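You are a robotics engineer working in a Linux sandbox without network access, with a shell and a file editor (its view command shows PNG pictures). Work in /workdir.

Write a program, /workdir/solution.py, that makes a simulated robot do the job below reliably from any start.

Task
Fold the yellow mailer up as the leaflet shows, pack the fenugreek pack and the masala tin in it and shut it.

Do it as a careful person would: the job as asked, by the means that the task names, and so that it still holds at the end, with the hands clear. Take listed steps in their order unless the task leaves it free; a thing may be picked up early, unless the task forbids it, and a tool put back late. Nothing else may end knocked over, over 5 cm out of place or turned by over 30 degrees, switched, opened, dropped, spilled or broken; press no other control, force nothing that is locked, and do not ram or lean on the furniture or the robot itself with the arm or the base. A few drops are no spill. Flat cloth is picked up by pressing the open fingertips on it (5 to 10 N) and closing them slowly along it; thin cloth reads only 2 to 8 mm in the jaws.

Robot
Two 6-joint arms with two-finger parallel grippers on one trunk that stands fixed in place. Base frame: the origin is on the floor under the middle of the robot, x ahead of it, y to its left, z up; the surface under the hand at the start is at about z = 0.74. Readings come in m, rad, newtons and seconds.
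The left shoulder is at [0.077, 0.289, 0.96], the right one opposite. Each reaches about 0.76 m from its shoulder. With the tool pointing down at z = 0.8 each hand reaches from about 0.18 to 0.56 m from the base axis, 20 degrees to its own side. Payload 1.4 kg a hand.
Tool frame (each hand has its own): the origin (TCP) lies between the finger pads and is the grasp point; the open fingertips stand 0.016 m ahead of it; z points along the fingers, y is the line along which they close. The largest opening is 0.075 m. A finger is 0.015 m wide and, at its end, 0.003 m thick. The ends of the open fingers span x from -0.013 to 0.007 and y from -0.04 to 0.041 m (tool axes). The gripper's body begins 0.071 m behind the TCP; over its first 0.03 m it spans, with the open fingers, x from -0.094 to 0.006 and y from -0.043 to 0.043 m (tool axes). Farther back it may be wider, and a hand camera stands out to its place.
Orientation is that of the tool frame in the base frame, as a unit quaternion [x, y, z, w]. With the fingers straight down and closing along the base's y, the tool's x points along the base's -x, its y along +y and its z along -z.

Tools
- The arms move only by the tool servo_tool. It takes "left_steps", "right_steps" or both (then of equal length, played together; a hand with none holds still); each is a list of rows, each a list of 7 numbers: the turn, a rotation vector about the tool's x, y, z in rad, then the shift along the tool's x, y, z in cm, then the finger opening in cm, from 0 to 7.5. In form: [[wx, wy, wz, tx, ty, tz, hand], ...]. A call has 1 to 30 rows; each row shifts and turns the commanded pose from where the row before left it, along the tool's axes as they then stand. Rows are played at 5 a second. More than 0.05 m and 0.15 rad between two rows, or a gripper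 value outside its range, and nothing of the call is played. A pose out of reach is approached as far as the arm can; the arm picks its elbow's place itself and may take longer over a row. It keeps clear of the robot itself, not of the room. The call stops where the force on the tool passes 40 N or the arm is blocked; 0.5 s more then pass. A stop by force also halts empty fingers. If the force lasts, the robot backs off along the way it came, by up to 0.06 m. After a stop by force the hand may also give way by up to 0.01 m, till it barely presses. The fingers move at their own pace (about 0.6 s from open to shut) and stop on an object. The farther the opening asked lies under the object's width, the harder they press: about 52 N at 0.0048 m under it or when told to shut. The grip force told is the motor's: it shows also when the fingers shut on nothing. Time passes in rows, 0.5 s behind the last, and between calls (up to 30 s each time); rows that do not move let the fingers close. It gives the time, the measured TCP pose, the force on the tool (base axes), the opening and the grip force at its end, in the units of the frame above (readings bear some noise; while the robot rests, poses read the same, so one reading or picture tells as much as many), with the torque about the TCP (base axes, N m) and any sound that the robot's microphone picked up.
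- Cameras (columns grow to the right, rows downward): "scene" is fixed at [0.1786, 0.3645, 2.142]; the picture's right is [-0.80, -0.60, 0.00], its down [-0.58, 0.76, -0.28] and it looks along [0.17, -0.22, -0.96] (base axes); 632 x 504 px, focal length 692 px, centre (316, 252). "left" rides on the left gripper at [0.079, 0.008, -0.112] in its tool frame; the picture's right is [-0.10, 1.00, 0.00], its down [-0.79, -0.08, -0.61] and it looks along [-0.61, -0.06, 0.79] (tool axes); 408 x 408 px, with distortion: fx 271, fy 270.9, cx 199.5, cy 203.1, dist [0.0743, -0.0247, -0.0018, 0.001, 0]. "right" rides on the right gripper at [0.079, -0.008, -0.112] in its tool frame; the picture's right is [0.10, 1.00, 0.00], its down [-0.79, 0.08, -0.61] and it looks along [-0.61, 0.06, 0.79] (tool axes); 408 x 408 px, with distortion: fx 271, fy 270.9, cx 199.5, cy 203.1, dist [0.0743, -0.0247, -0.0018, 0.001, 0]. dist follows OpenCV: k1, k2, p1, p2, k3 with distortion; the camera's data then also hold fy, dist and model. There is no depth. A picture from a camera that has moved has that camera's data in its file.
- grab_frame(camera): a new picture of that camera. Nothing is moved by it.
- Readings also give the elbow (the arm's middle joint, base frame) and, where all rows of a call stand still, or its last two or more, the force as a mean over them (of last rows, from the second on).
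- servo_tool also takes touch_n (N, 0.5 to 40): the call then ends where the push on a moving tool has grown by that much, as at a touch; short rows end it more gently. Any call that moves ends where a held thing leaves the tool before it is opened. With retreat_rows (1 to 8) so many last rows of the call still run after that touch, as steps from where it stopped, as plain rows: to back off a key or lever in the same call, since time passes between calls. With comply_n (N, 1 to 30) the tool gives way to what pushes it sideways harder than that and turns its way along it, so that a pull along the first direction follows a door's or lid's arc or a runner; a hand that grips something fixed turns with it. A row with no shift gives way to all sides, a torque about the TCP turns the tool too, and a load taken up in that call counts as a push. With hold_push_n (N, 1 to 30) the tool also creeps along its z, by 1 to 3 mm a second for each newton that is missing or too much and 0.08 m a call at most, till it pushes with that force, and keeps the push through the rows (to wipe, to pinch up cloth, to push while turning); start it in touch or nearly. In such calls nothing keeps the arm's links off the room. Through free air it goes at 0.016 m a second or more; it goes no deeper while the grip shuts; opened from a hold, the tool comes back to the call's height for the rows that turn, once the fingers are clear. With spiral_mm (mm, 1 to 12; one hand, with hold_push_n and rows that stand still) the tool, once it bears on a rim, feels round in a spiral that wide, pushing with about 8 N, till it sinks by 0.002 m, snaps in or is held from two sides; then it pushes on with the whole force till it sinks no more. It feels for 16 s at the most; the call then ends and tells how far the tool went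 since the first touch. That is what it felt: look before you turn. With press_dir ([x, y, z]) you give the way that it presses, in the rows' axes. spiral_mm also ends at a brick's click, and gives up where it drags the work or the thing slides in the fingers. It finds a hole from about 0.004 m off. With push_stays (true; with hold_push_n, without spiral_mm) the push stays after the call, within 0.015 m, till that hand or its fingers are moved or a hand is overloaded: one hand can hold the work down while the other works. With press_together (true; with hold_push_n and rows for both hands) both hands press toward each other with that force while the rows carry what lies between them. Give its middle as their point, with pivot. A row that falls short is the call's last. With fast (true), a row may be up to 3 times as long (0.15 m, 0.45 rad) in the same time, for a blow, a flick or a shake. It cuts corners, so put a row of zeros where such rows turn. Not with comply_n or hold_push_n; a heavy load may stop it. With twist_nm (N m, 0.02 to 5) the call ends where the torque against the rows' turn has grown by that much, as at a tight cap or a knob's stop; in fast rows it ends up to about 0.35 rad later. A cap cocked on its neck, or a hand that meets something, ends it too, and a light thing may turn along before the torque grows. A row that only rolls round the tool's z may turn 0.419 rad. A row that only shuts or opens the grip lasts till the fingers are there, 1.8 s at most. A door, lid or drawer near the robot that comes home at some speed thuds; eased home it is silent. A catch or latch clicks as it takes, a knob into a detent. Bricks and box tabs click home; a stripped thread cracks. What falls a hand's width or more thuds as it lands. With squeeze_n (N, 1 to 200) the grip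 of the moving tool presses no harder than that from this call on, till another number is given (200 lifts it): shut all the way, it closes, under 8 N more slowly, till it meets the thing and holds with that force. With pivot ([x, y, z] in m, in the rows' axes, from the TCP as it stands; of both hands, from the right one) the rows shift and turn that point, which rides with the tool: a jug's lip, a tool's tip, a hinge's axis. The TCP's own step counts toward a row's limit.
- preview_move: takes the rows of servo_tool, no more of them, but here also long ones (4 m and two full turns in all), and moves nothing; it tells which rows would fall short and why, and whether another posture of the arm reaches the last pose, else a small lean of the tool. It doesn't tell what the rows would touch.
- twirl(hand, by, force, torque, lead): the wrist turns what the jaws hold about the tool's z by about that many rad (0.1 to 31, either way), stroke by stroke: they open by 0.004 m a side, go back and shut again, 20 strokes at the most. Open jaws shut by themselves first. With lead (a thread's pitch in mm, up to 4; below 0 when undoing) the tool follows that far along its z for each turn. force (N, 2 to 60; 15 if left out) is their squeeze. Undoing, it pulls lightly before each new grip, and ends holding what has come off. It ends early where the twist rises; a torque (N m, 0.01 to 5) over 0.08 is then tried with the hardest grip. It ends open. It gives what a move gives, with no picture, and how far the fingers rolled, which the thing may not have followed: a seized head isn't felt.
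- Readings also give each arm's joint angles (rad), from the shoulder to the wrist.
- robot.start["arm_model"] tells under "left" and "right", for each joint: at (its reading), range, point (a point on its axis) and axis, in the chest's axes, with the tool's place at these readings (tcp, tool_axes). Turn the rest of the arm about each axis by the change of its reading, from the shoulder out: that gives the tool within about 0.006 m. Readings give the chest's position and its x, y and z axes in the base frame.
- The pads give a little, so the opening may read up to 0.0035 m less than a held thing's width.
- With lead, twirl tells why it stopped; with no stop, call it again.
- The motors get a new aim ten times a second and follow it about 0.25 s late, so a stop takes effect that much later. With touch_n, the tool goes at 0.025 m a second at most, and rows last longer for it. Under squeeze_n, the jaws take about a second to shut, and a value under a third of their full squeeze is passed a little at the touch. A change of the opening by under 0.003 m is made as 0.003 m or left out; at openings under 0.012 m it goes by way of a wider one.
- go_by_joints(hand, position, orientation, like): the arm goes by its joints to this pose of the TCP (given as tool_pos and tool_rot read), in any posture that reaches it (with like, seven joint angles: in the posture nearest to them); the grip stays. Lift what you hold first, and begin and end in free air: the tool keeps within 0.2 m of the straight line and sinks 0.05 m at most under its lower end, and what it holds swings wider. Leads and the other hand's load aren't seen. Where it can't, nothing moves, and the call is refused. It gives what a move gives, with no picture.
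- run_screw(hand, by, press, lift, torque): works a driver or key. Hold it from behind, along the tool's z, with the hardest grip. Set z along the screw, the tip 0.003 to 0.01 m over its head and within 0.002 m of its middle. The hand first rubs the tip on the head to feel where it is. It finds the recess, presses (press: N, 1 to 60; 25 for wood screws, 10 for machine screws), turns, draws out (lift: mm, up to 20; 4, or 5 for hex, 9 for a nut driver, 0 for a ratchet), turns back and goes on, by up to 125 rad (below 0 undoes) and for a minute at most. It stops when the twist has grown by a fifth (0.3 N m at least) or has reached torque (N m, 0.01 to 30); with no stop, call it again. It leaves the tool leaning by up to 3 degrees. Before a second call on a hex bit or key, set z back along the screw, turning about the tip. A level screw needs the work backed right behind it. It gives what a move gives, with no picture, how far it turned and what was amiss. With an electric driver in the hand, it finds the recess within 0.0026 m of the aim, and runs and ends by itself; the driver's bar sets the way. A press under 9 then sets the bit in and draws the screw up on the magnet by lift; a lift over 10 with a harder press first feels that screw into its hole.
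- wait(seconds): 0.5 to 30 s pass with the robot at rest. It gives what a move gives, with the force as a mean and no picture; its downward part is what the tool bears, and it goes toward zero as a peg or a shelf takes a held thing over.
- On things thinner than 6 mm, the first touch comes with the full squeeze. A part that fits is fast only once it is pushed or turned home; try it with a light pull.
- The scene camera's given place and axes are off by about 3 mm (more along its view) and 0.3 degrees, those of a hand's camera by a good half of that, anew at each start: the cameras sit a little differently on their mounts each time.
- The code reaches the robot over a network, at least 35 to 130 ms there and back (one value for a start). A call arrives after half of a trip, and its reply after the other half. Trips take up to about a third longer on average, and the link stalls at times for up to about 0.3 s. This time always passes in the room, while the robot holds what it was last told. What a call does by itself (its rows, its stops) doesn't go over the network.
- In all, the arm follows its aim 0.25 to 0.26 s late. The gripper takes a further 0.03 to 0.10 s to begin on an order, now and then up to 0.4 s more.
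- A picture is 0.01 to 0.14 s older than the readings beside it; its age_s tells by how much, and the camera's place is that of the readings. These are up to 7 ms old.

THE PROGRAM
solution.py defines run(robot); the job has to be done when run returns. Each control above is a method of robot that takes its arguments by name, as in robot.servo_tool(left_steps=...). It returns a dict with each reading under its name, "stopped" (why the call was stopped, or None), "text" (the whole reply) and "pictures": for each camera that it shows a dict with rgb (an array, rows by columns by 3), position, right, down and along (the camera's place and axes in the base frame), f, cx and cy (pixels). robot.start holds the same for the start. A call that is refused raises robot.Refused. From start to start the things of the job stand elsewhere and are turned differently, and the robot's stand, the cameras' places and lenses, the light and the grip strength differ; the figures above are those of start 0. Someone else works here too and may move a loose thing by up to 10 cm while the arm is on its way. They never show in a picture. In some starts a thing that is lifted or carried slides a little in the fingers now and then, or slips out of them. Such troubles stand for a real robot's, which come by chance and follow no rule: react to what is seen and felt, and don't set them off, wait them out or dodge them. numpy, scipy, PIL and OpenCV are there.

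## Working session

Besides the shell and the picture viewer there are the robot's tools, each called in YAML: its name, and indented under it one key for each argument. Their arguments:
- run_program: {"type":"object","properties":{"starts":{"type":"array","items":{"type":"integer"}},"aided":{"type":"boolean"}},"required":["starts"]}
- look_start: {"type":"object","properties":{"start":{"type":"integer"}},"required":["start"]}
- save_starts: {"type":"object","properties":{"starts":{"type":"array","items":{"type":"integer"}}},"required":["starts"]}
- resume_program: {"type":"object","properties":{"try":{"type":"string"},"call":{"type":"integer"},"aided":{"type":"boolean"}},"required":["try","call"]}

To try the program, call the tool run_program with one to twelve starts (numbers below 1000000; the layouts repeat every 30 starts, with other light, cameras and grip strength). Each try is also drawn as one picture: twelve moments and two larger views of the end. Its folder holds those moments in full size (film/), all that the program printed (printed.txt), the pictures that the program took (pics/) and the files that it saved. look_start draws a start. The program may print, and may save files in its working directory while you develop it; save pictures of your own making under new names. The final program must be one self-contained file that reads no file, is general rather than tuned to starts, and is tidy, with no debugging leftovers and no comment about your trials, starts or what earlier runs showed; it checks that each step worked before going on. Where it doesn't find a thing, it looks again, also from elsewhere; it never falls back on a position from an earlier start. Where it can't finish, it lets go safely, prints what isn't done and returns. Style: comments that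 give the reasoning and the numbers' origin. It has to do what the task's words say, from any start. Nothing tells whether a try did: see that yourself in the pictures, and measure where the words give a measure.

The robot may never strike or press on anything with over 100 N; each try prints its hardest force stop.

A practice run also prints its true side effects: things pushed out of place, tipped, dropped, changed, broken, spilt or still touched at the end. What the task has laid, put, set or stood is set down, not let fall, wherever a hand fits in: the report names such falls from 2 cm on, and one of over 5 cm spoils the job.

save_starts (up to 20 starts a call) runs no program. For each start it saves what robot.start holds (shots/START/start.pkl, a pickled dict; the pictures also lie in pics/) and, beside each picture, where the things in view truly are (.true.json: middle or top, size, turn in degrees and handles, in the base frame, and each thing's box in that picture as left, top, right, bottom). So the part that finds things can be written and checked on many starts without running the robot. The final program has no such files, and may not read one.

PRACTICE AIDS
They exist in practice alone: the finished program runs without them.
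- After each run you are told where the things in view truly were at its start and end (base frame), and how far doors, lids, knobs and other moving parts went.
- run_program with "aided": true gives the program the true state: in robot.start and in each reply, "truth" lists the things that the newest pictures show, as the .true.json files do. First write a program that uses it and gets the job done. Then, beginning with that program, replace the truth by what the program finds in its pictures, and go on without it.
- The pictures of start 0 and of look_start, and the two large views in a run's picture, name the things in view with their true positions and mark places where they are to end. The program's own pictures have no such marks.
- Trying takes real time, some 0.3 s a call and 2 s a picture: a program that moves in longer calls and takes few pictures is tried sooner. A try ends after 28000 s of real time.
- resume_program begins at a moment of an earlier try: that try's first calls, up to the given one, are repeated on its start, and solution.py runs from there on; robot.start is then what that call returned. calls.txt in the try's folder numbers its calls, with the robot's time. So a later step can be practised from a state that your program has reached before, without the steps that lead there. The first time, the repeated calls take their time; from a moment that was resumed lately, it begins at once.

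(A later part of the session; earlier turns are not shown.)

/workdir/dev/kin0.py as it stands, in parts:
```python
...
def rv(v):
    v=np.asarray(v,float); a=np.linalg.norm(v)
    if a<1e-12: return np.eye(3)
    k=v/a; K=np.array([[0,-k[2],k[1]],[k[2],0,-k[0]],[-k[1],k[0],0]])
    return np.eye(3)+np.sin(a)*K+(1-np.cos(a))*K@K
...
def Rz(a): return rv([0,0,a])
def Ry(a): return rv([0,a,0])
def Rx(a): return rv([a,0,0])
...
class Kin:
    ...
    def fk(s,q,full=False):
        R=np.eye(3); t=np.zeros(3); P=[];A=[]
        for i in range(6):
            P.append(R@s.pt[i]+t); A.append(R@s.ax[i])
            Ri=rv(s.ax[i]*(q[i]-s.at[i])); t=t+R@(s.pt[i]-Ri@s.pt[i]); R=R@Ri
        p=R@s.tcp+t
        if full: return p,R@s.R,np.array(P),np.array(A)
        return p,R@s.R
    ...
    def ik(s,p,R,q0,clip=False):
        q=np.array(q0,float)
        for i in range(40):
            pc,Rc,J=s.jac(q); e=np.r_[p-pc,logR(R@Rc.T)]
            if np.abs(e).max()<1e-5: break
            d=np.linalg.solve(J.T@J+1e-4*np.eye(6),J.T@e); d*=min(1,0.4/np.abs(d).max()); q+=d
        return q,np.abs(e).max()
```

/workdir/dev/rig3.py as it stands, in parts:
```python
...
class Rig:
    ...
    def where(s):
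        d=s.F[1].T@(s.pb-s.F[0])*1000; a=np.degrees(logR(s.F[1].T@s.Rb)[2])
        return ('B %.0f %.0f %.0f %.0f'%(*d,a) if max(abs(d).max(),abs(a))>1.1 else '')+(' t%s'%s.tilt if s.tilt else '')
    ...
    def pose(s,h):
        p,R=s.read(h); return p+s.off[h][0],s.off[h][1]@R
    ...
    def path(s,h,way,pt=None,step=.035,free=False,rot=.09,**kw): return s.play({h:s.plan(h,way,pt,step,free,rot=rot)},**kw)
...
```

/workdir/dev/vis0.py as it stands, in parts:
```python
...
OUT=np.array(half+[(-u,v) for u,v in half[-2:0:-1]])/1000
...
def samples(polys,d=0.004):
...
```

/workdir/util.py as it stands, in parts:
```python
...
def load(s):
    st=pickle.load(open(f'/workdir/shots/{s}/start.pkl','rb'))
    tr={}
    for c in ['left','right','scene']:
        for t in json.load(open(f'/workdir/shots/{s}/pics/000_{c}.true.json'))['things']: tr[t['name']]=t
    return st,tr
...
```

View /workdir/v/a.png

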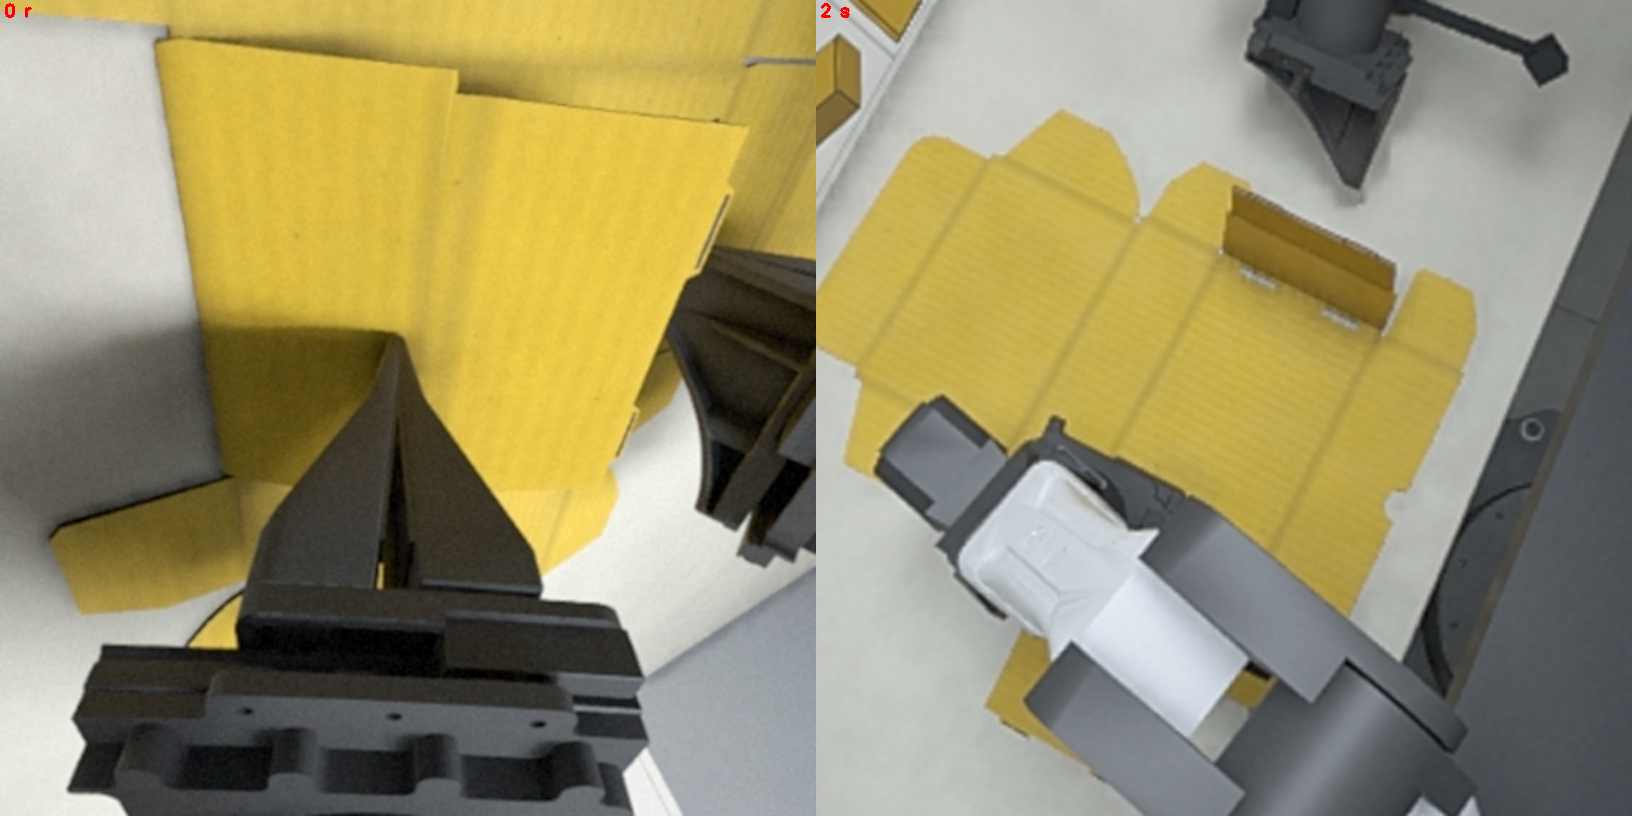

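```bash
cd /workdir/dev; cat > geo.py <<'E'
# offline geometry: card, hand and arm models in the box frame (mm)
import numpy as np, cv2, pickle
from kin0 import *
from scipy.spatial import ConvexHull, cKDTree
np.set_printoptions(precision=1,suppress=True,linewidth=170)
rad=np.radians
D0=np.array([[0,-1,0],[-1,0,0],[0,0,-1.]]).T
MI=np.diag([-1.,1,1]); MT=np.diag([1.,-1,1])
def O(yaw=0,pitch=0,tilt=0): return Rz(rad(yaw))@Ry(rad(tilt))@Rx(rad(pitch))@D0
def sym(h): return h+[(-u,v) for u,v in h[::-1]]
EAR=[(100,66),(153,66),(157,70),(157,106),(133,119),(100,122)]
PAN={'B':(None,None,None,sym([(103,-61.5),(103,61.5)])),
 'FW':('B',(0,-61.5),(-1,0),sym([(100,-61.5),(100,-124.5)])),
 'BW':('B',(0,61.5),(1,0),sym([(100,61.5),(100,125)])),
 'L':('BW',(0,125),(1,0),sym([(92,125),(92,243)])),
 'TF':('L',(0,243),(1,0),sym([(87,243),(87,280),(81,294),(67,300)]))}
for n,s in(('R',1),('L',-1)):
    m=lambda P:[(s*u,v) for u,v in P]
    PAN[n+'FE']=('FW',(s*100,0),(0,-s),m([(u,-v) for u,v in EAR])); PAN[n+'BE']=('BW',(s*100,0),(0,-s),m(EAR))
    PAN[n+'OW']=('B',(s*103.2,0),(0,-s),m([(103.2,-61.5),(166.3,-61.5),(166.3,61.5),(103.2,61.5)]))
    PAN[n+'WT']=(n+'OW',(s*166.3,0),(0,-s),m([(166.3,-58.5),(173,-58.5),(173,58.5),(166.3,58.5)]))
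    PAN[n+'IW']=(n+'WT',(s*173,0),(0,-s),m([(173,-58.5),(235,-56),(235,56),(173,58.5)]))
    PAN[n+'LW']=('L',(s*92,0),(0,-s),m([(92,125),(110,135),(130,156),(146,180),(146,217),(92,236)]))
def frames(ang):
    T={}
    for k,(par,p,a,_) in PAN.items():
        if par is None: T[k]=(np.eye(3),np.zeros(3)); continue
        R=rv(np.r_[a,0]*rad(ang.get(k,0))); p=np.r_[p,0]; Rp,tp=T[par]; T[k]=(Rp@R,tp+Rp@(p-R@p))
    return T
def at(ang,k,u,v,w=0): R,t=frames(ang)[k]; return R@[u,v,w]+t
def pdist(k,T,X):
    R,t=T[k]; Y=(X-t)@R; P=np.array(PAN[k][3],float); e=np.roll(P,-1,0)-P; d=Y[:,None,:2]-P
    s=np.clip((d*e).sum(2)/(e*e).sum(1),0,1); dd=np.linalg.norm(d-s[...,None]*e,axis=2).min(1)
    c=d[...,0]*e[:,1]-d[...,1]*e[:,0]; ins=(c>=0).all(1)|(c<=0).all(1)
    return np.hypot(np.where(ins,0,dd),Y[:,2])-1.5
SEC=[(16,-2,6,3),(4,-13,6,3.5),(-19,-30,7,7.5),(-43,-46,8,17),(-60,-80,8,24)]
def box(x0,x1,y0,y1,z0,z1): return np.array([(x,y,z) for x in(x0,x1) for y in(y0,y1) for z in(z0,z1)],float)
def cyl(c,r,z0,z1): return np.array([(c+r*np.cos(a),r*np.sin(a),z) for a in np.arange(8)*np.pi/4 for z in(z0,z1)])
def pieces(g):
    o={}
    for s in(1,-1):
        for i,(a,b) in enumerate(zip(SEC,SEC[1:])):
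            o[f'f{"+" if s>0 else "-"}{i}']=np.array([(x,s*(g*5+y),z) for z,x0,x1,t in(a,b) for x in(x0,x1) for y in(0,t)],float)
    o['rail']=box(-94,8,-45,45,-101,-60); o['motor']=cyl(-44,32,-100,-195); o['cam']=box(68,100,-22,22,-136,-104); o['stalk']=box(-14,70,-8,8,-130,-115)
    return o
_c={}
def cloud(g):
    if g not in _c:
        X=[];N=[]
        for k,V in pieces(g).items():
            d=2.5 if k[0]=='f' else 6
            for tri in V[ConvexHull(V).simplices]:
                n=int(np.linalg.norm(tri-np.roll(tri,1,0),axis=1).max()/d)+1
                W=np.array([(i,j,n-i-j) for i in range(n+1) for j in range(n+1-i)])/n; P=W@tri
                X.append(P); N+=[k]*len(P)
        X=np.vstack(X); N=np.array(N); _,i=np.unique(np.round(X/np.where(np.char.startswith(N,'f'),2,5)[:,None]),axis=0,return_index=True); _c[g]=X[i],N[i]
    return _c[g]
def mirror(p,R,pt): return MI@p,MI@R@MT,MT@pt
def hand(p,R,g,pt):
    X,N=cloud(g); return (X-pt)@R.T+p,N
def clear(H,ang,lim=10):
    X,N=H; T=frames(ang); o=[]
    for k in PAN:
        d=pdist(k,T,X); i=d.argmin()
        if d[i]<lim: o.append(f'{k}:{N[i]}={d[i]:.0f}')
    nf=~np.char.startswith(N,'f'); i=X[nf,2].argmin()
    if X[nf,2][i]<30: o.append(f'table:{N[nf][i]}={X[nf,2][i]:.0f}')
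    return ' '.join(o)
_st=pickle.load(open('/workdir/shots/19/start.pkl','rb'))
KIN={h:Kin(_st['arm_model'][h],np.array([0,0,.96])) for h in('left','right')}
def joints(h,p,R,pt,pose,q0=None):
    K=KIN[h]; Rb=Rz(rad(pose[2])); P=np.r_[pose[:2],.7415]+Rb@(p-R@pt)/1000
    if q0 is None:
        q0=K.at.copy(); d=P[:2]-K.pt[0][:2]; az=np.arctan2(d[1],d[0]); q0[0]=az
        x=(Rb@R)[:,0]; q0[5]=np.angle(np.exp(1j*(az-np.arctan2(-x[1],-x[0]))))
    q,e=K.ik(P,Rb@R,q0); m=np.minimum(q-K.rng[:,0],K.rng[:,1]-q)
    return q,(m.min() if e<1e-3 else -9),m.argmin()+1,K.fk(q,True)[2]
def skel(P):
    t=np.linspace(0,1,12)[:,None]; return np.vstack([P[i]+(P[i+1]-P[i])*t for i in(2,3,4)])
def armgap(PL,PR): return cKDTree(skel(PL)).query(skel(PR))[0].min()*1000
def draw(ang,hands,views=((0,0),(90,0),(0,90)),sc=.8,size=(420,330),c=(0,30,90)):
    T=frames(ang); F=[]
    for k in PAN:
        R,t=T[k]; F.append((np.c_[PAN[k][3],np.zeros(len(PAN[k][3]))]@R.T+t,(40,190,230)))
    for p,R,g,pt in hands:
        for V in pieces(g).values():
            V=(V-pt)@R.T+p
            for s in ConvexHull(V).simplices: F.append((V[s],(120,110,110)))
    ims=[]
    for az,el in views:
        Rv=Rx(rad(el))@Rz(rad(-az)); W,H=size; im=np.full((H,W,3),255,np.uint8); zb=np.full((H,W),1e9); yy,xx=np.mgrid[:H,:W]
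        for V,col in F:
            V=(V-c)@Rv.T; q=np.c_[W/2+V[:,0]*sc,H/2-V[:,2]*sc]; n=np.cross(V[1]-V[0],V[2]-V[0]); n/=np.linalg.norm(n)+1e-9
            m=np.zeros((H,W),np.uint8); cv2.fillPoly(m,[q.round().astype(np.int32)],1)
            z=np.clip(V[0,1]-(n[0]*((xx-W/2)/sc-V[0,0])+n[2]*((H/2-yy)/sc-V[0,2]))/(n[1] if abs(n[1])>1e-3 else 1e-3),V[:,1].min(),V[:,1].max())
            k=(m>0)&(z<zb); zb[k]=z[k]; im[k]=np.array(col)*(.55+.45*abs(n@[.3,.8,.52]))
            if col[0]==40: cv2.polylines(im,[q.round().astype(np.int32)],True,(0,70,140),1)
        ims.append(im)
    return np.hstack(ims)
POSES=[(.36,.05,-90),(.36,.17,-90),(.40,.17,-90),(.35,.26,-90),(.40,.33,-90)]
def check(title,steps,poses=POSES,pic=None,lim=10):
    "steps: (ang,{hand:(p,R,g,pt)})"
    print('==',title); ims=[]; Q={}
    for i,(ang,hs) in enumerate(steps):
        o=[]; H={h:hand(*v) for h,v in hs.items()}
        for h,v in hs.items():
            if i and h in steps[i-1][1] and v is steps[i-1][1][h] and ang is steps[i-1][0]: continue
            o.append(h[0]+'['+clear(H[h],ang,lim)+']')
        gap=[]; bad=[]
        for j,ps in enumerate(poses):
            J={h:joints(h,v[0],v[1],v[3],ps) for h,v in hs.items()}
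            for h,x in J.items():
                if x[1]<.1: bad.append(f'{j}{h[0]}'+(f'J{x[2]}={x[1]:.2f}' if x[1]>-9 else 'far'))
                v=hs[h]; X=(H[h][0]@Rz(rad(ps[2])).T)/1000+[ps[0],ps[1],.7415]; xm=min(X[:,0].min(),x[3][3:,0].min()-.04)
                if xm<.145: bad.append(f'{j}{h[0]}x={xm:.3f}')
            if len(J)==2: gap.append(armgap(J['left'][3],J['right'][3]))
        if gap: o.append('gap %.0f/%.0f'%(min(gap),cKDTree(H['left'][0]).query(H['right'][0][::3])[0].min()))
        print(i,*o,*bad)
        if pic and i in pic: ims.append(draw(ang,hs.values()))
    if ims: cv2.imwrite('/workdir/v/a.png',np.vstack(ims))
TIP=np.array([2,0,16.])
def Rh(p,o,g=0,pt=TIP): return (np.array(p,float),O(*o),g,np.array(pt,float))
def Lh(p,o,g=0,pt=TIP):
    p,R,pt=mirror(np.array(p,float),O(*o),np.array(pt,float)); return (p,R,g,pt)
OUTER=(2,-37.5,16)
E
cat > t.py <<'E'
from geo import *
import sys; sys.path.insert(0,'/workdir')
from util import load
from vis0 import OUT,samples
P=samples([OUT])[0]
for s in range(30):
    st,tr=load(s); b=tr['yellow mailer']
    try: a,t=tr['fenugreek pack'],tr['masala tin']
    except KeyError: print(s,'?'); continue
    c=(np.array(a['centre'])+t['centre'])[:2]/2; Rb=Rz(rad(a['yaw']))[:2,:2]
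    X0=P@Rz(rad(b['yaw']))[:2,:2].T+b['centre'][:2]; o=[]
    for yaw in(-90,-110):
      for x in(.33,.37,.41):
        for y in np.arange(.45,-.1,-.005):
            X=(P@Rz(rad(yaw))[:2,:2].T+[x,y]-c)@Rb
            if np.linalg.norm(np.maximum(abs(X)-[.07,.095],0),axis=1).min()<.035: break
        o.append(round(y*1000))
    print(s,b['centre'][:2],b['yaw'],'xr %.2f %.2f'%(X0[:,0].min(),X0[:,0].max()),(c*1000).round(),a['yaw'],o)
E
python3 t.py
```

```text
0 [0.398, 0.166] -63.0 xr 0.23 0.70 [ 468. -258.] -40.0 [40, 85, 125, 100, 90, 70]
1 [0.367, 0.189] -80.0 xr 0.23 0.67 [ 532. -195.] 131.0 [95, 100, 120, 130, 145, 165]
2 [0.307, 0.238] -115.0 xr 0.14 0.61 [ 434. -135.] 115.0 [190, 210, 225, 210, 205, 190]
3 [0.4, 0.069] -68.0 xr 0.24 0.70 [ 566. -306.] 84.0 [-50, -35, 40, 15, 10, 10]
4 [0.461, 0.095] -77.0 xr 0.32 0.77 [ 453. -310.] -87.0 [25, 25, 30, 5, 25, 30]
5 [0.369, 0.042] -112.0 xr 0.21 0.67 [ 468. -331.] -109.0 [30, 35, 35, -15, -20, 30]
6 [0.447, 0.14] -123.0 xr 0.27 0.74 [ 500. -250.] -63.0 [40, 60, 85, 70, 90, 100]
7 [0.386, 0.103] -111.0 xr 0.23 0.69 [ 400. -232.] 52.0 [150, 150, 150, 95, 140, 150]
8 [0.437, 0.282] -67.0 xr 0.28 0.74 [ 481. -149.] -37.0 [135, 185, 230, 210, 200, 175]
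9 [0.345, 0.129] -127.0 xr 0.16 0.63 [ 422. -199.] 109.0 [130, 145, 160, 140, 130, 135]
10 [0.498, 0.187] -65.0 xr 0.33 0.80 [ 481. -178.] -81.0 [145, 150, 160, 135, 145, 150]
11 [0.335, 0.116] -74.0 xr 0.18 0.64 [ 533. -335.] -50.0 [-45, -40, -25, -10, 5, 25]
12 [0.466, 0.091] -75.0 xr 0.32 0.77 [ 585. -269.] -79.0 [-25, -20, 45, 25, 35, 40]
13 [0.293, 0.253] -91.0 xr 0.17 0.59 [ 416. -123.] 179.0 [240, 240, 240, 215, 245, 245]
14 [0.416, 0.345] -95.0 xr 0.28 0.72 [438. -41.] 14.0 [310, 320, 330, 310, 305, 315]
15 [0.386, 0.133] -69.0 xr 0.23 0.69 [ 584. -212.] 125.0 [30, 60, 80, 85, 110, 110]
16 [0.388, 0.272] -89.0 xr 0.26 0.69 [ 485. -135.] 153.0 [155, 210, 250, 220, 205, 195]
17 [0.486, 0.209] -23.0 xr 0.25 0.72 [ 458. -154.] 84.0 [195, 195, 195, 155, 185, 195]
18 [0.435, 0.179] -81.0 xr 0.30 0.74 [ 402. -166.] 117.0 [175, 195, 205, 175, 155, 180]
19 [0.354, 0.083] -92.0 xr 0.23 0.66 [ 460. -316.] -88.0 [20, 20, 20, 0, 15, 25]
20 [0.377, 0.149] -121.0 xr 0.21 0.67 [ 479. -324.] 9.0 [25, 30, 35, 15, 20, 25]
21 [0.5, 0.269] -87.0 xr 0.37 0.80 [ 558. -124.] -146.0 [165, 175, 200, 205, 220, 235]
22 [0.392, 0.199] -102.0 xr 0.25 0.70 [ 440. -204.] 112.0 [120, 135, 150, 135, 135, 120]
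23 [0.41, 0.195] -106.0 xr 0.26 0.72 [ 387. -229.] 116.0 [120, 140, 145, 105, 100, 120]
24 [0.396, 0.148] -95.0 xr 0.26 0.70 [ 418. -267.] 5.0 [95, 95, 100, 75, 95, 95]
25 [0.353, 0.094] -93.0 xr 0.22 0.66 [ 347. -313.] 42.0 [70, 70, 65, 60, 75, 60]
26 [0.337, 0.192] -93.0 xr 0.21 0.64 [ 478. -240.] 165.0 [60, 135, 140, 100, 90, 80]
27 [0.373, 0.173] -74.0 xr 0.22 0.68 [ 345. -236.] -132.0 [150, 150, 130, 145, 145, 135]
28 [0.442, 0.19] -71.0 xr 0.29 0.75 [ 548. -185.] 62.0 [95, 100, 165, 160, 160, 140]
29 [0.303, 0.163] -88.0 xr 0.18 0.61 [ 395. -232.] -14.0 [145, 145, 145, 90, 150, 145]
```

```bash
cd /workdir/dev; cat > t.py <<'E'
from geo import *
P1=[(.30,.25,-90),(.35,.1,-90),(.35,.2,-90),(.37,.32,-90),(.44,.24,-90)]
def arc(c,r,a): return (c+r*np.cos(rad(a)),r*np.sin(rad(a)))
H=Rh((20,-15,1.5),(75,32,-5))
S=[]
for a in(0,20,45):
    v,w=arc(61.5,128,a); S.append(({'BW':a,'LLW':8 if a else 0},{'right':H,'left':Lh((146,v,w-1.5+(8 if a else 0)),(0,15+a/4,7),7.5,OUTER)}))
for a,b in((3,18),(30,40),(60,70),(95,100)):
    v,w=arc(61.5,135,a); S.append(({'BW':b},{'right':H,'left':Lh((124,v,w),(0,15,45))}))
H=Rh((160,0,1.5),(75,35,-5))
for a,b in((35,50),(85,90),(115,120),(137,140)):
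    v,w=arc(61.5,135,a); S.append(({'BW':b},{'right':H,'left':Lh((124,v,w),(0,15,45))}))
check('back',S,P1,pic=(2,6,10))
E
python3 t.py
```

```text
== back
0 r[B:f+0=-1] l[L:f-0=5 LLW:f+0=-1] gap 158/96 3rfar 4rfar 4lfar
1 r[B:f+0=-1] l[LLW:f+0=-1] gap 182/90 3rfar 4rfar
2 r[B:f+0=-1] l[L:f-0=8 LLW:f+0=-1] gap 230/92 3rfar 4rfar
3 r[B:f+0=-1] l[LLW:f-2=-1 table:rail=26] gap 191/172 3rfar 3lfar 4rfar 4lfar
4 r[B:f+0=-1] l[LLW:f-1=-1] gap 194/166 3rfar 3lfar 4rfar 4lfar
5 r[B:f+0=-1] l[LLW:f-1=-1] gap 215/147 3rfar 3lfar 4rfar 4lfar
6 r[B:f+0=-1 L:rail=10] l[LLW:f+1=1] gap 280/113 3rfar 3lJ4=0.08 4rfar
7 r[ROW:f+0=-1 RWT:f-0=0 RIW:f-0=6] l[LLW:f-2=-1] gap 319/290 3lfar 4lfar
8 r[ROW:f+0=-1 RWT:f-0=0 RIW:f-0=6] l[LLW:f+1=-1] gap 370/256 3lJ4=0.03
9 r[ROW:f+0=-1 RWT:f-0=0 RIW:f-0=6 RLW:f-3=-1] l[LLW:f+0=5] gap 400/239
10 r[ROW:f+0=-1 RWT:f-0=0 RIW:f-0=6 RLW:rail=-1] l[LLW:f+0=1] gap 413/237 0lx=0.129
```

View /workdir/v/a.png

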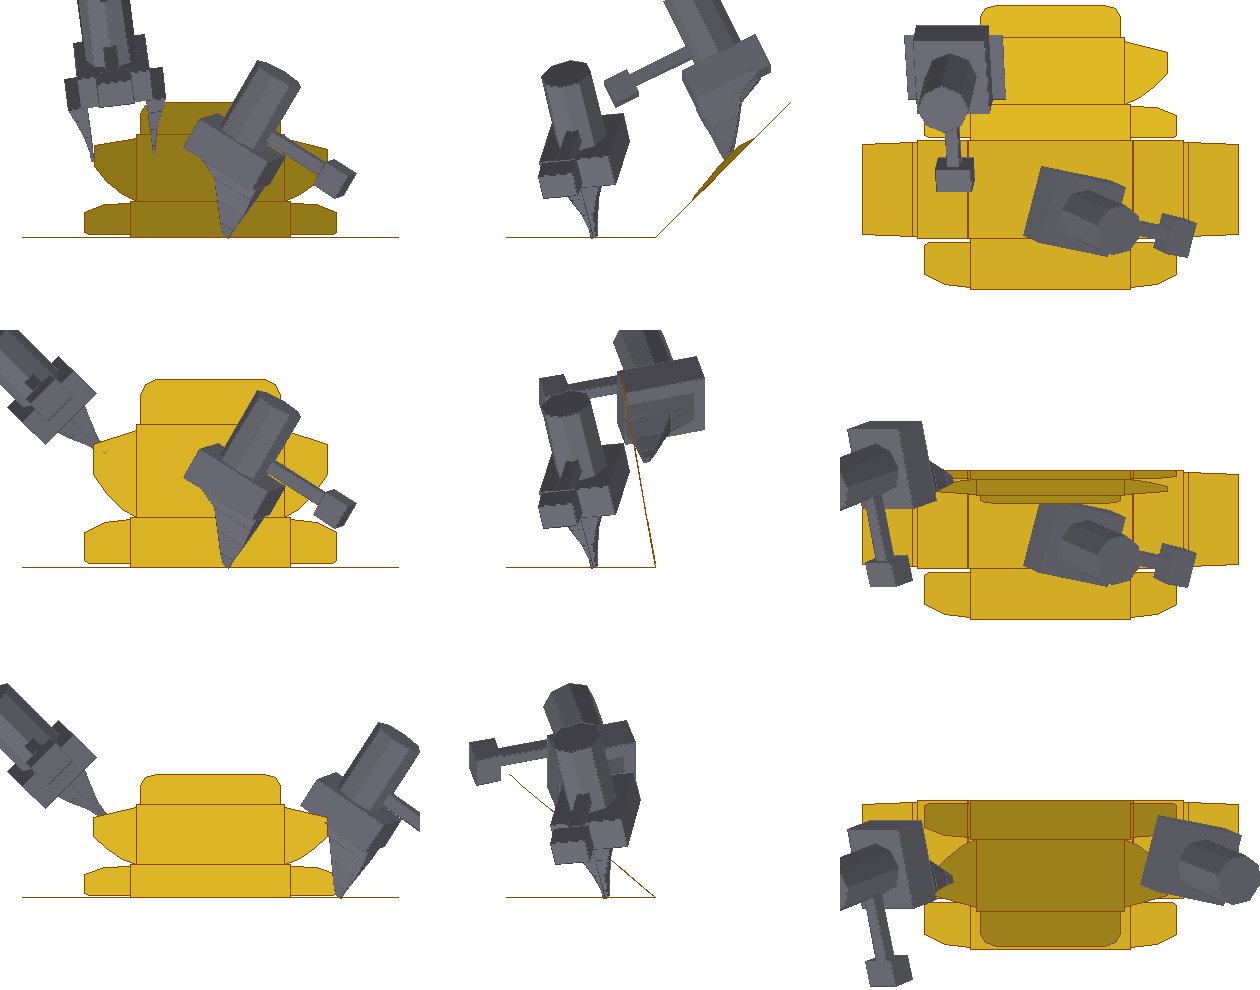

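```bash
cd /workdir; ls; ls dev; cat dev/kin0.py; cat dev/rig3.py
```

```text
dev
mk.sh
o.sh
pics
runs
shots
solution.py
start0
util.py
v
__pycache__
base0.py
e1.py
e2.py
e3.py
fitc.py
fitc2.py
fitc3.py
fitk.py
geo.py
kin0.py
lay.py
rig1.py
rig2.py
rig3.py
show.py
t.py
vis0.py
import numpy as np
from scipy.spatial.transform import Rotation as Rot
def rv(v):
    v=np.asarray(v,float); a=np.linalg.norm(v)
    if a<1e-12: return np.eye(3)
    k=v/a; K=np.array([[0,-k[2],k[1]],[k[2],0,-k[0]],[-k[1],k[0],0]])
    return np.eye(3)+np.sin(a)*K+(1-np.cos(a))*K@K
def logR(R): return Rot.from_matrix(R).as_rotvec()
def Rz(a): return rv([0,0,a])
def Ry(a): return rv([0,a,0])
def Rx(a): return rv([a,0,0])
DOWN=np.diag([-1.,1.,-1.])
J6=[0,1,3,4,5,6]
class Kin:
    def __init__(s,m,chest):
        s.at=np.array(m['at'])[J6]; s.rng=np.array(m['range'])[J6]
        s.pt=np.array(m['point'])[J6]+chest; ax=np.array(m['axis'])[J6]; s.ax=ax/np.linalg.norm(ax,axis=1)[:,None]
        s.tcp=np.array(m['tcp'])+chest; s.R=Rot.from_matrix(np.array(m['tool_axes']).T).as_matrix()
    def fk(s,q,full=False):
        R=np.eye(3); t=np.zeros(3); P=[];A=[]
        for i in range(6):
            P.append(R@s.pt[i]+t); A.append(R@s.ax[i])
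            Ri=rv(s.ax[i]*(q[i]-s.at[i])); t=t+R@(s.pt[i]-Ri@s.pt[i]); R=R@Ri
        p=R@s.tcp+t
        if full: return p,R@s.R,np.array(P),np.array(A)
        return p,R@s.R
    def jac(s,q):
        p,R,P,A=s.fk(q,True)
        return p,R,np.vstack([np.cross(A,p-P).T,A.T])
    def ik(s,p,R,q0,clip=False):
        q=np.array(q0,float)
        for i in range(40):
            pc,Rc,J=s.jac(q); e=np.r_[p-pc,logR(R@Rc.T)]
            if np.abs(e).max()<1e-5: break
            d=np.linalg.solve(J.T@J+1e-4*np.eye(6),J.T@e); d*=min(1,0.4/np.abs(d).max()); q+=d
        return q,np.abs(e).max()
import time,pickle,os,sys
sys.path.insert(0,'/workdir/dev')
from vis0 import *
np.set_printoptions(precision=3,suppress=True,linewidth=170)
LOG=[];MOV=[]
_out=open('out.txt','w')
def say(*a): print(*a,file=_out,flush=True)
def short(n): return ''.join(w[0] for w in n.replace('yellow mailer','').split()).upper() or 'B'
BAND=np.array([7,21,16,12,15,14])/1000
KP=np.array([80,80,80,10,10,10.])
L,R='left','right'
Z3=np.zeros(3)
class Rig:
    def __init__(s,robot,state=None):
        s.r=robot; s.last=robot.start; s.n=0; s.pt={L:(0,0,16),R:(0,0,16)}; s.dq={L:np.zeros(6),R:np.zeros(6)}
        if state:
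            d=pickle.load(open(state,'rb'))
            if not isinstance(d['pt'],dict): del d['pt']
            s.__dict__.update(d)
            if not hasattr(s,'F'): s.fix()
            return
        s.c={}; s.grip={}; s.K={}; s.off={}; s.ang={}; s.qd={}
        for h in (L,R):
            s.grip[h]=7.5; s.K[h]=Kin(robot.start['arm_model'][h],np.array([0,0,.96])); s.c[h]=s.qm(h); s.qd[h]=s.qm(h); s.off[h]=(np.zeros(3),np.eye(3))
        s.truth(robot.start)
    def save(s,name):
        pickle.dump({k:v for k,v in s.__dict__.items() if k not in('r',)},open(name+'.pkl','wb')); say('CHECKPOINT',name,'call',s.n)
    def truth(s,r):
        tr={t['name']:t for t in r.get('truth',[])}
        for k,t in tr.items():
            if 'now' in t: s.ang[short(k)]=t['now']
        if 'yellow mailer' in tr:
            t=tr['yellow mailer']; s.pb=np.array(t['centre'])+[0,0,.0005]; s.Rb=Rz(np.radians(t['yaw'])); s.tilt=t.get('tilt')
            if not hasattr(s,'F'): s.fix()
        s.tr=tr
        return ' '.join(f"{short(k)}={t['now']:.{0 if abs(t['now'])>3 else 1}f}" for k,t in sorted(tr.items()) if 'now' in t and abs(t['now'])>.3)
    def where(s):
        d=s.F[1].T@(s.pb-s.F[0])*1000; a=np.degrees(logR(s.F[1].T@s.Rb)[2])
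        return ('B %.0f %.0f %.0f %.0f'%(*d,a) if max(abs(d).max(),abs(a))>1.1 else '')+(' t%s'%s.tilt if s.tilt else '')
    def fix(s): s.F=(np.r_[s.pb[:2],.7415],s.Rb)
    def qm(s,h): return np.array(s.last[h+'_joint angles'])[J6]
    def read(s,h): return np.array(s.last[h+'_tool_pos']),Rot.from_quat(s.last[h+'_tool_rot']).as_matrix()
    def pose(s,h):
        p,R=s.read(h); return p+s.off[h][0],s.off[h][1]@R
    def tip(s,h):
        p,R=s.pose(h); return s.F[1].T@(p+R@np.array(s.pt[h])/1000-s.F[0])*1000
    def rows(s,h,way,step,free,comp=1.,rot=.09):
        "way: (p,R,grip,force); force acts at s.pt"
        K=s.K[h]; q=s.qm(h) if free else s.qd[h]; dq=np.zeros(6) if free else s.dq[h]; ff=s.c[h]-q-dq; p0,R0=K.fk(q); pc,Rc=K.fk(s.c[h]); out=[]
        pt=np.array(s.pt[h])/1000; p0=p0+R0@pt; g0=s.grip[h]
        def defl(q,F):
            p,R,P,A=K.fk(q,True); return np.cross(A,p+R@pt-P)@F/KP
        for p,R,g,F in way:
            R=s.off[h][1].T@R; p=np.array(p)-s.off[h][0]+R@pt; dq0=dq
            w=logR(R0.T@R); d=p-p0; df=np.linalg.norm(K.fk(q+defl(q,F)-dq)[0]-K.fk(q)[0])/2
            n=int(max(1,np.ceil(max(df,np.linalg.norm(d))/step),np.ceil(np.linalg.norm(w)/rot)))
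            for i in range(1,n+1):
                R0=R0@rv(w/n); p0=p0+d/n
                qn,e=K.ik(p0-R0@pt,R0,q); dn=dq0*(1-i/n)+defl(qn,F)*i/n
                ff=np.clip(ff+8*(qn-q+dn-dq),-BAND*comp,BAND*comp); q=qn; dq=dn; c=q+dq+ff
                if e>1e-3 or (c<K.rng[:,0]).any() or (c>K.rng[:,1]).any(): raise Exception(f'reach {h} {p0} {q} {e}')
                pn,Rn=K.fk(c); ww=logR(Rc.T@Rn); dd=pn-pc; m=int(max(1,np.ceil(np.linalg.norm(dd)/.049),np.ceil(np.linalg.norm(ww)/.148)))
                for j in range(m):
                    out.append([float(x) for x in list(ww/m)+list(Rc.T@dd/m*100)+[g0+(g-g0)*i/n]]); Rc=Rc@rv(ww/m)
                pc=pn
            g0=g
        s.c[h]=c; s.grip[h]=g; s.qd[h]=q; s.dq[h]=dq
        return out
    def play(s,rows,hold=2,quiet=False,**kw):
        n=max(map(len,rows.values()))+hold
        rows={h:r+[[0]*6+[s.grip[h]]]*(n-len(r)) for h,r in rows.items()}
        for i in range(0,n,30):
            s.last=s.r.servo_tool(**{h+'_steps':r[i:i+30] for h,r in rows.items()},**kw); s.n+=1
            extra=[l for l in s.last['text'].split('\n') if not l.startswith(('t:','left_','right_','left joints','right joints','chest','stops so'))]
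            if extra or s.last['stopped']: say('!!',extra)
            if 'now the measured' in s.last['text'] or 'out of reach' in s.last['text']:
                for h in rows: s.c[h]=s.qm(h); s.qd[h]=s.qm(h); s.dq[h]=np.zeros(6)
                break
        a=s.truth(s.last); f=lambda v:' '.join('%.0f'%x for x in v); o=[]
        for h in rows:
            MOV.append((h,s.c[h],s.qd[h],s.dq[h],s.qm(h),s.last[h+'_ft_force'],s.last[h+'_moment']))
            pm,Rm=s.read(h); p,R=s.K[h].fk(s.qd[h])
            o+=[h[0],'%.0f %.0f %.1f'%tuple(s.tip(h)),'r',f(np.degrees(s.F[1].T@logR(Rm@R.T))),'F',f(s.F[1].T@s.last[h+'_ft_force']),'w%.0f'%(1000*s.last[h+'_gripper_width']),'|']
        if not quiet: say(s.n,*o,s.where(),a)
        return s.last
    def B(s,u,v,w,R=DOWN,pt=(0,0,16)):
        pb,Rb=s.F; R=Rb@Rz(np.pi/2)@R
        return pb+Rb@np.array([u,v,w])/1000-R@np.array(pt)/1000,R
    def plan(s,h,way,pt=None,step=.035,free=False,**kw):
        "way: (u,v,w,R[,grip[,force]]) in the box frame"
        if pt is not None: s.pt[h]=pt
        W=[]; g=s.grip[h]
        for w in way:
            if len(w)>4 and w[4] is not None: g=w[4]
            W.append((*s.B(*w[:4],s.pt[h]),g,s.F[1]@np.array(w[5]) if len(w)>5 else Z3))
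        return s.rows(h,W,step,free,**kw)
    def path(s,h,way,pt=None,step=.035,free=False,rot=.09,**kw): return s.play({h:s.plan(h,way,pt,step,free,rot=rot)},**kw)
    def go(s,h,*w,**kw): return s.path(h,[w],**kw)
    def shot(s,c,tag=''):
        r=s.r.grab_frame(camera=c); s.n+=1
        LOG.append((tag,c,{k:v for k,v in s.last.items() if k!='pictures'},r))
        say(s.n,'pic',len(LOG)-1,c,tag,s.truth(r))
        return r['pictures'][c]
    def wait(s,t): s.last=s.r.wait(seconds=t); s.n+=1; say(s.n,'wait',s.truth(s.last))
    def cal(s,h):
        cam=s.shot(h,'cal'); Rc,pc,res,*_=fit_flat(cam,s.Rb,s.pb); R0,p0=campose(cam); pm,_=s.read(h)
        s.off[h]=(Rc@R0.T@(pm-p0)+pc-pm,Rc@R0.T); say('cal',h,s.off[h][0]*1000,np.median(abs(res)))
def run(robot):
    try: main(robot)
    finally: pickle.dump((robot.start,LOG,MOV),open('log.pkl','wb'))
```

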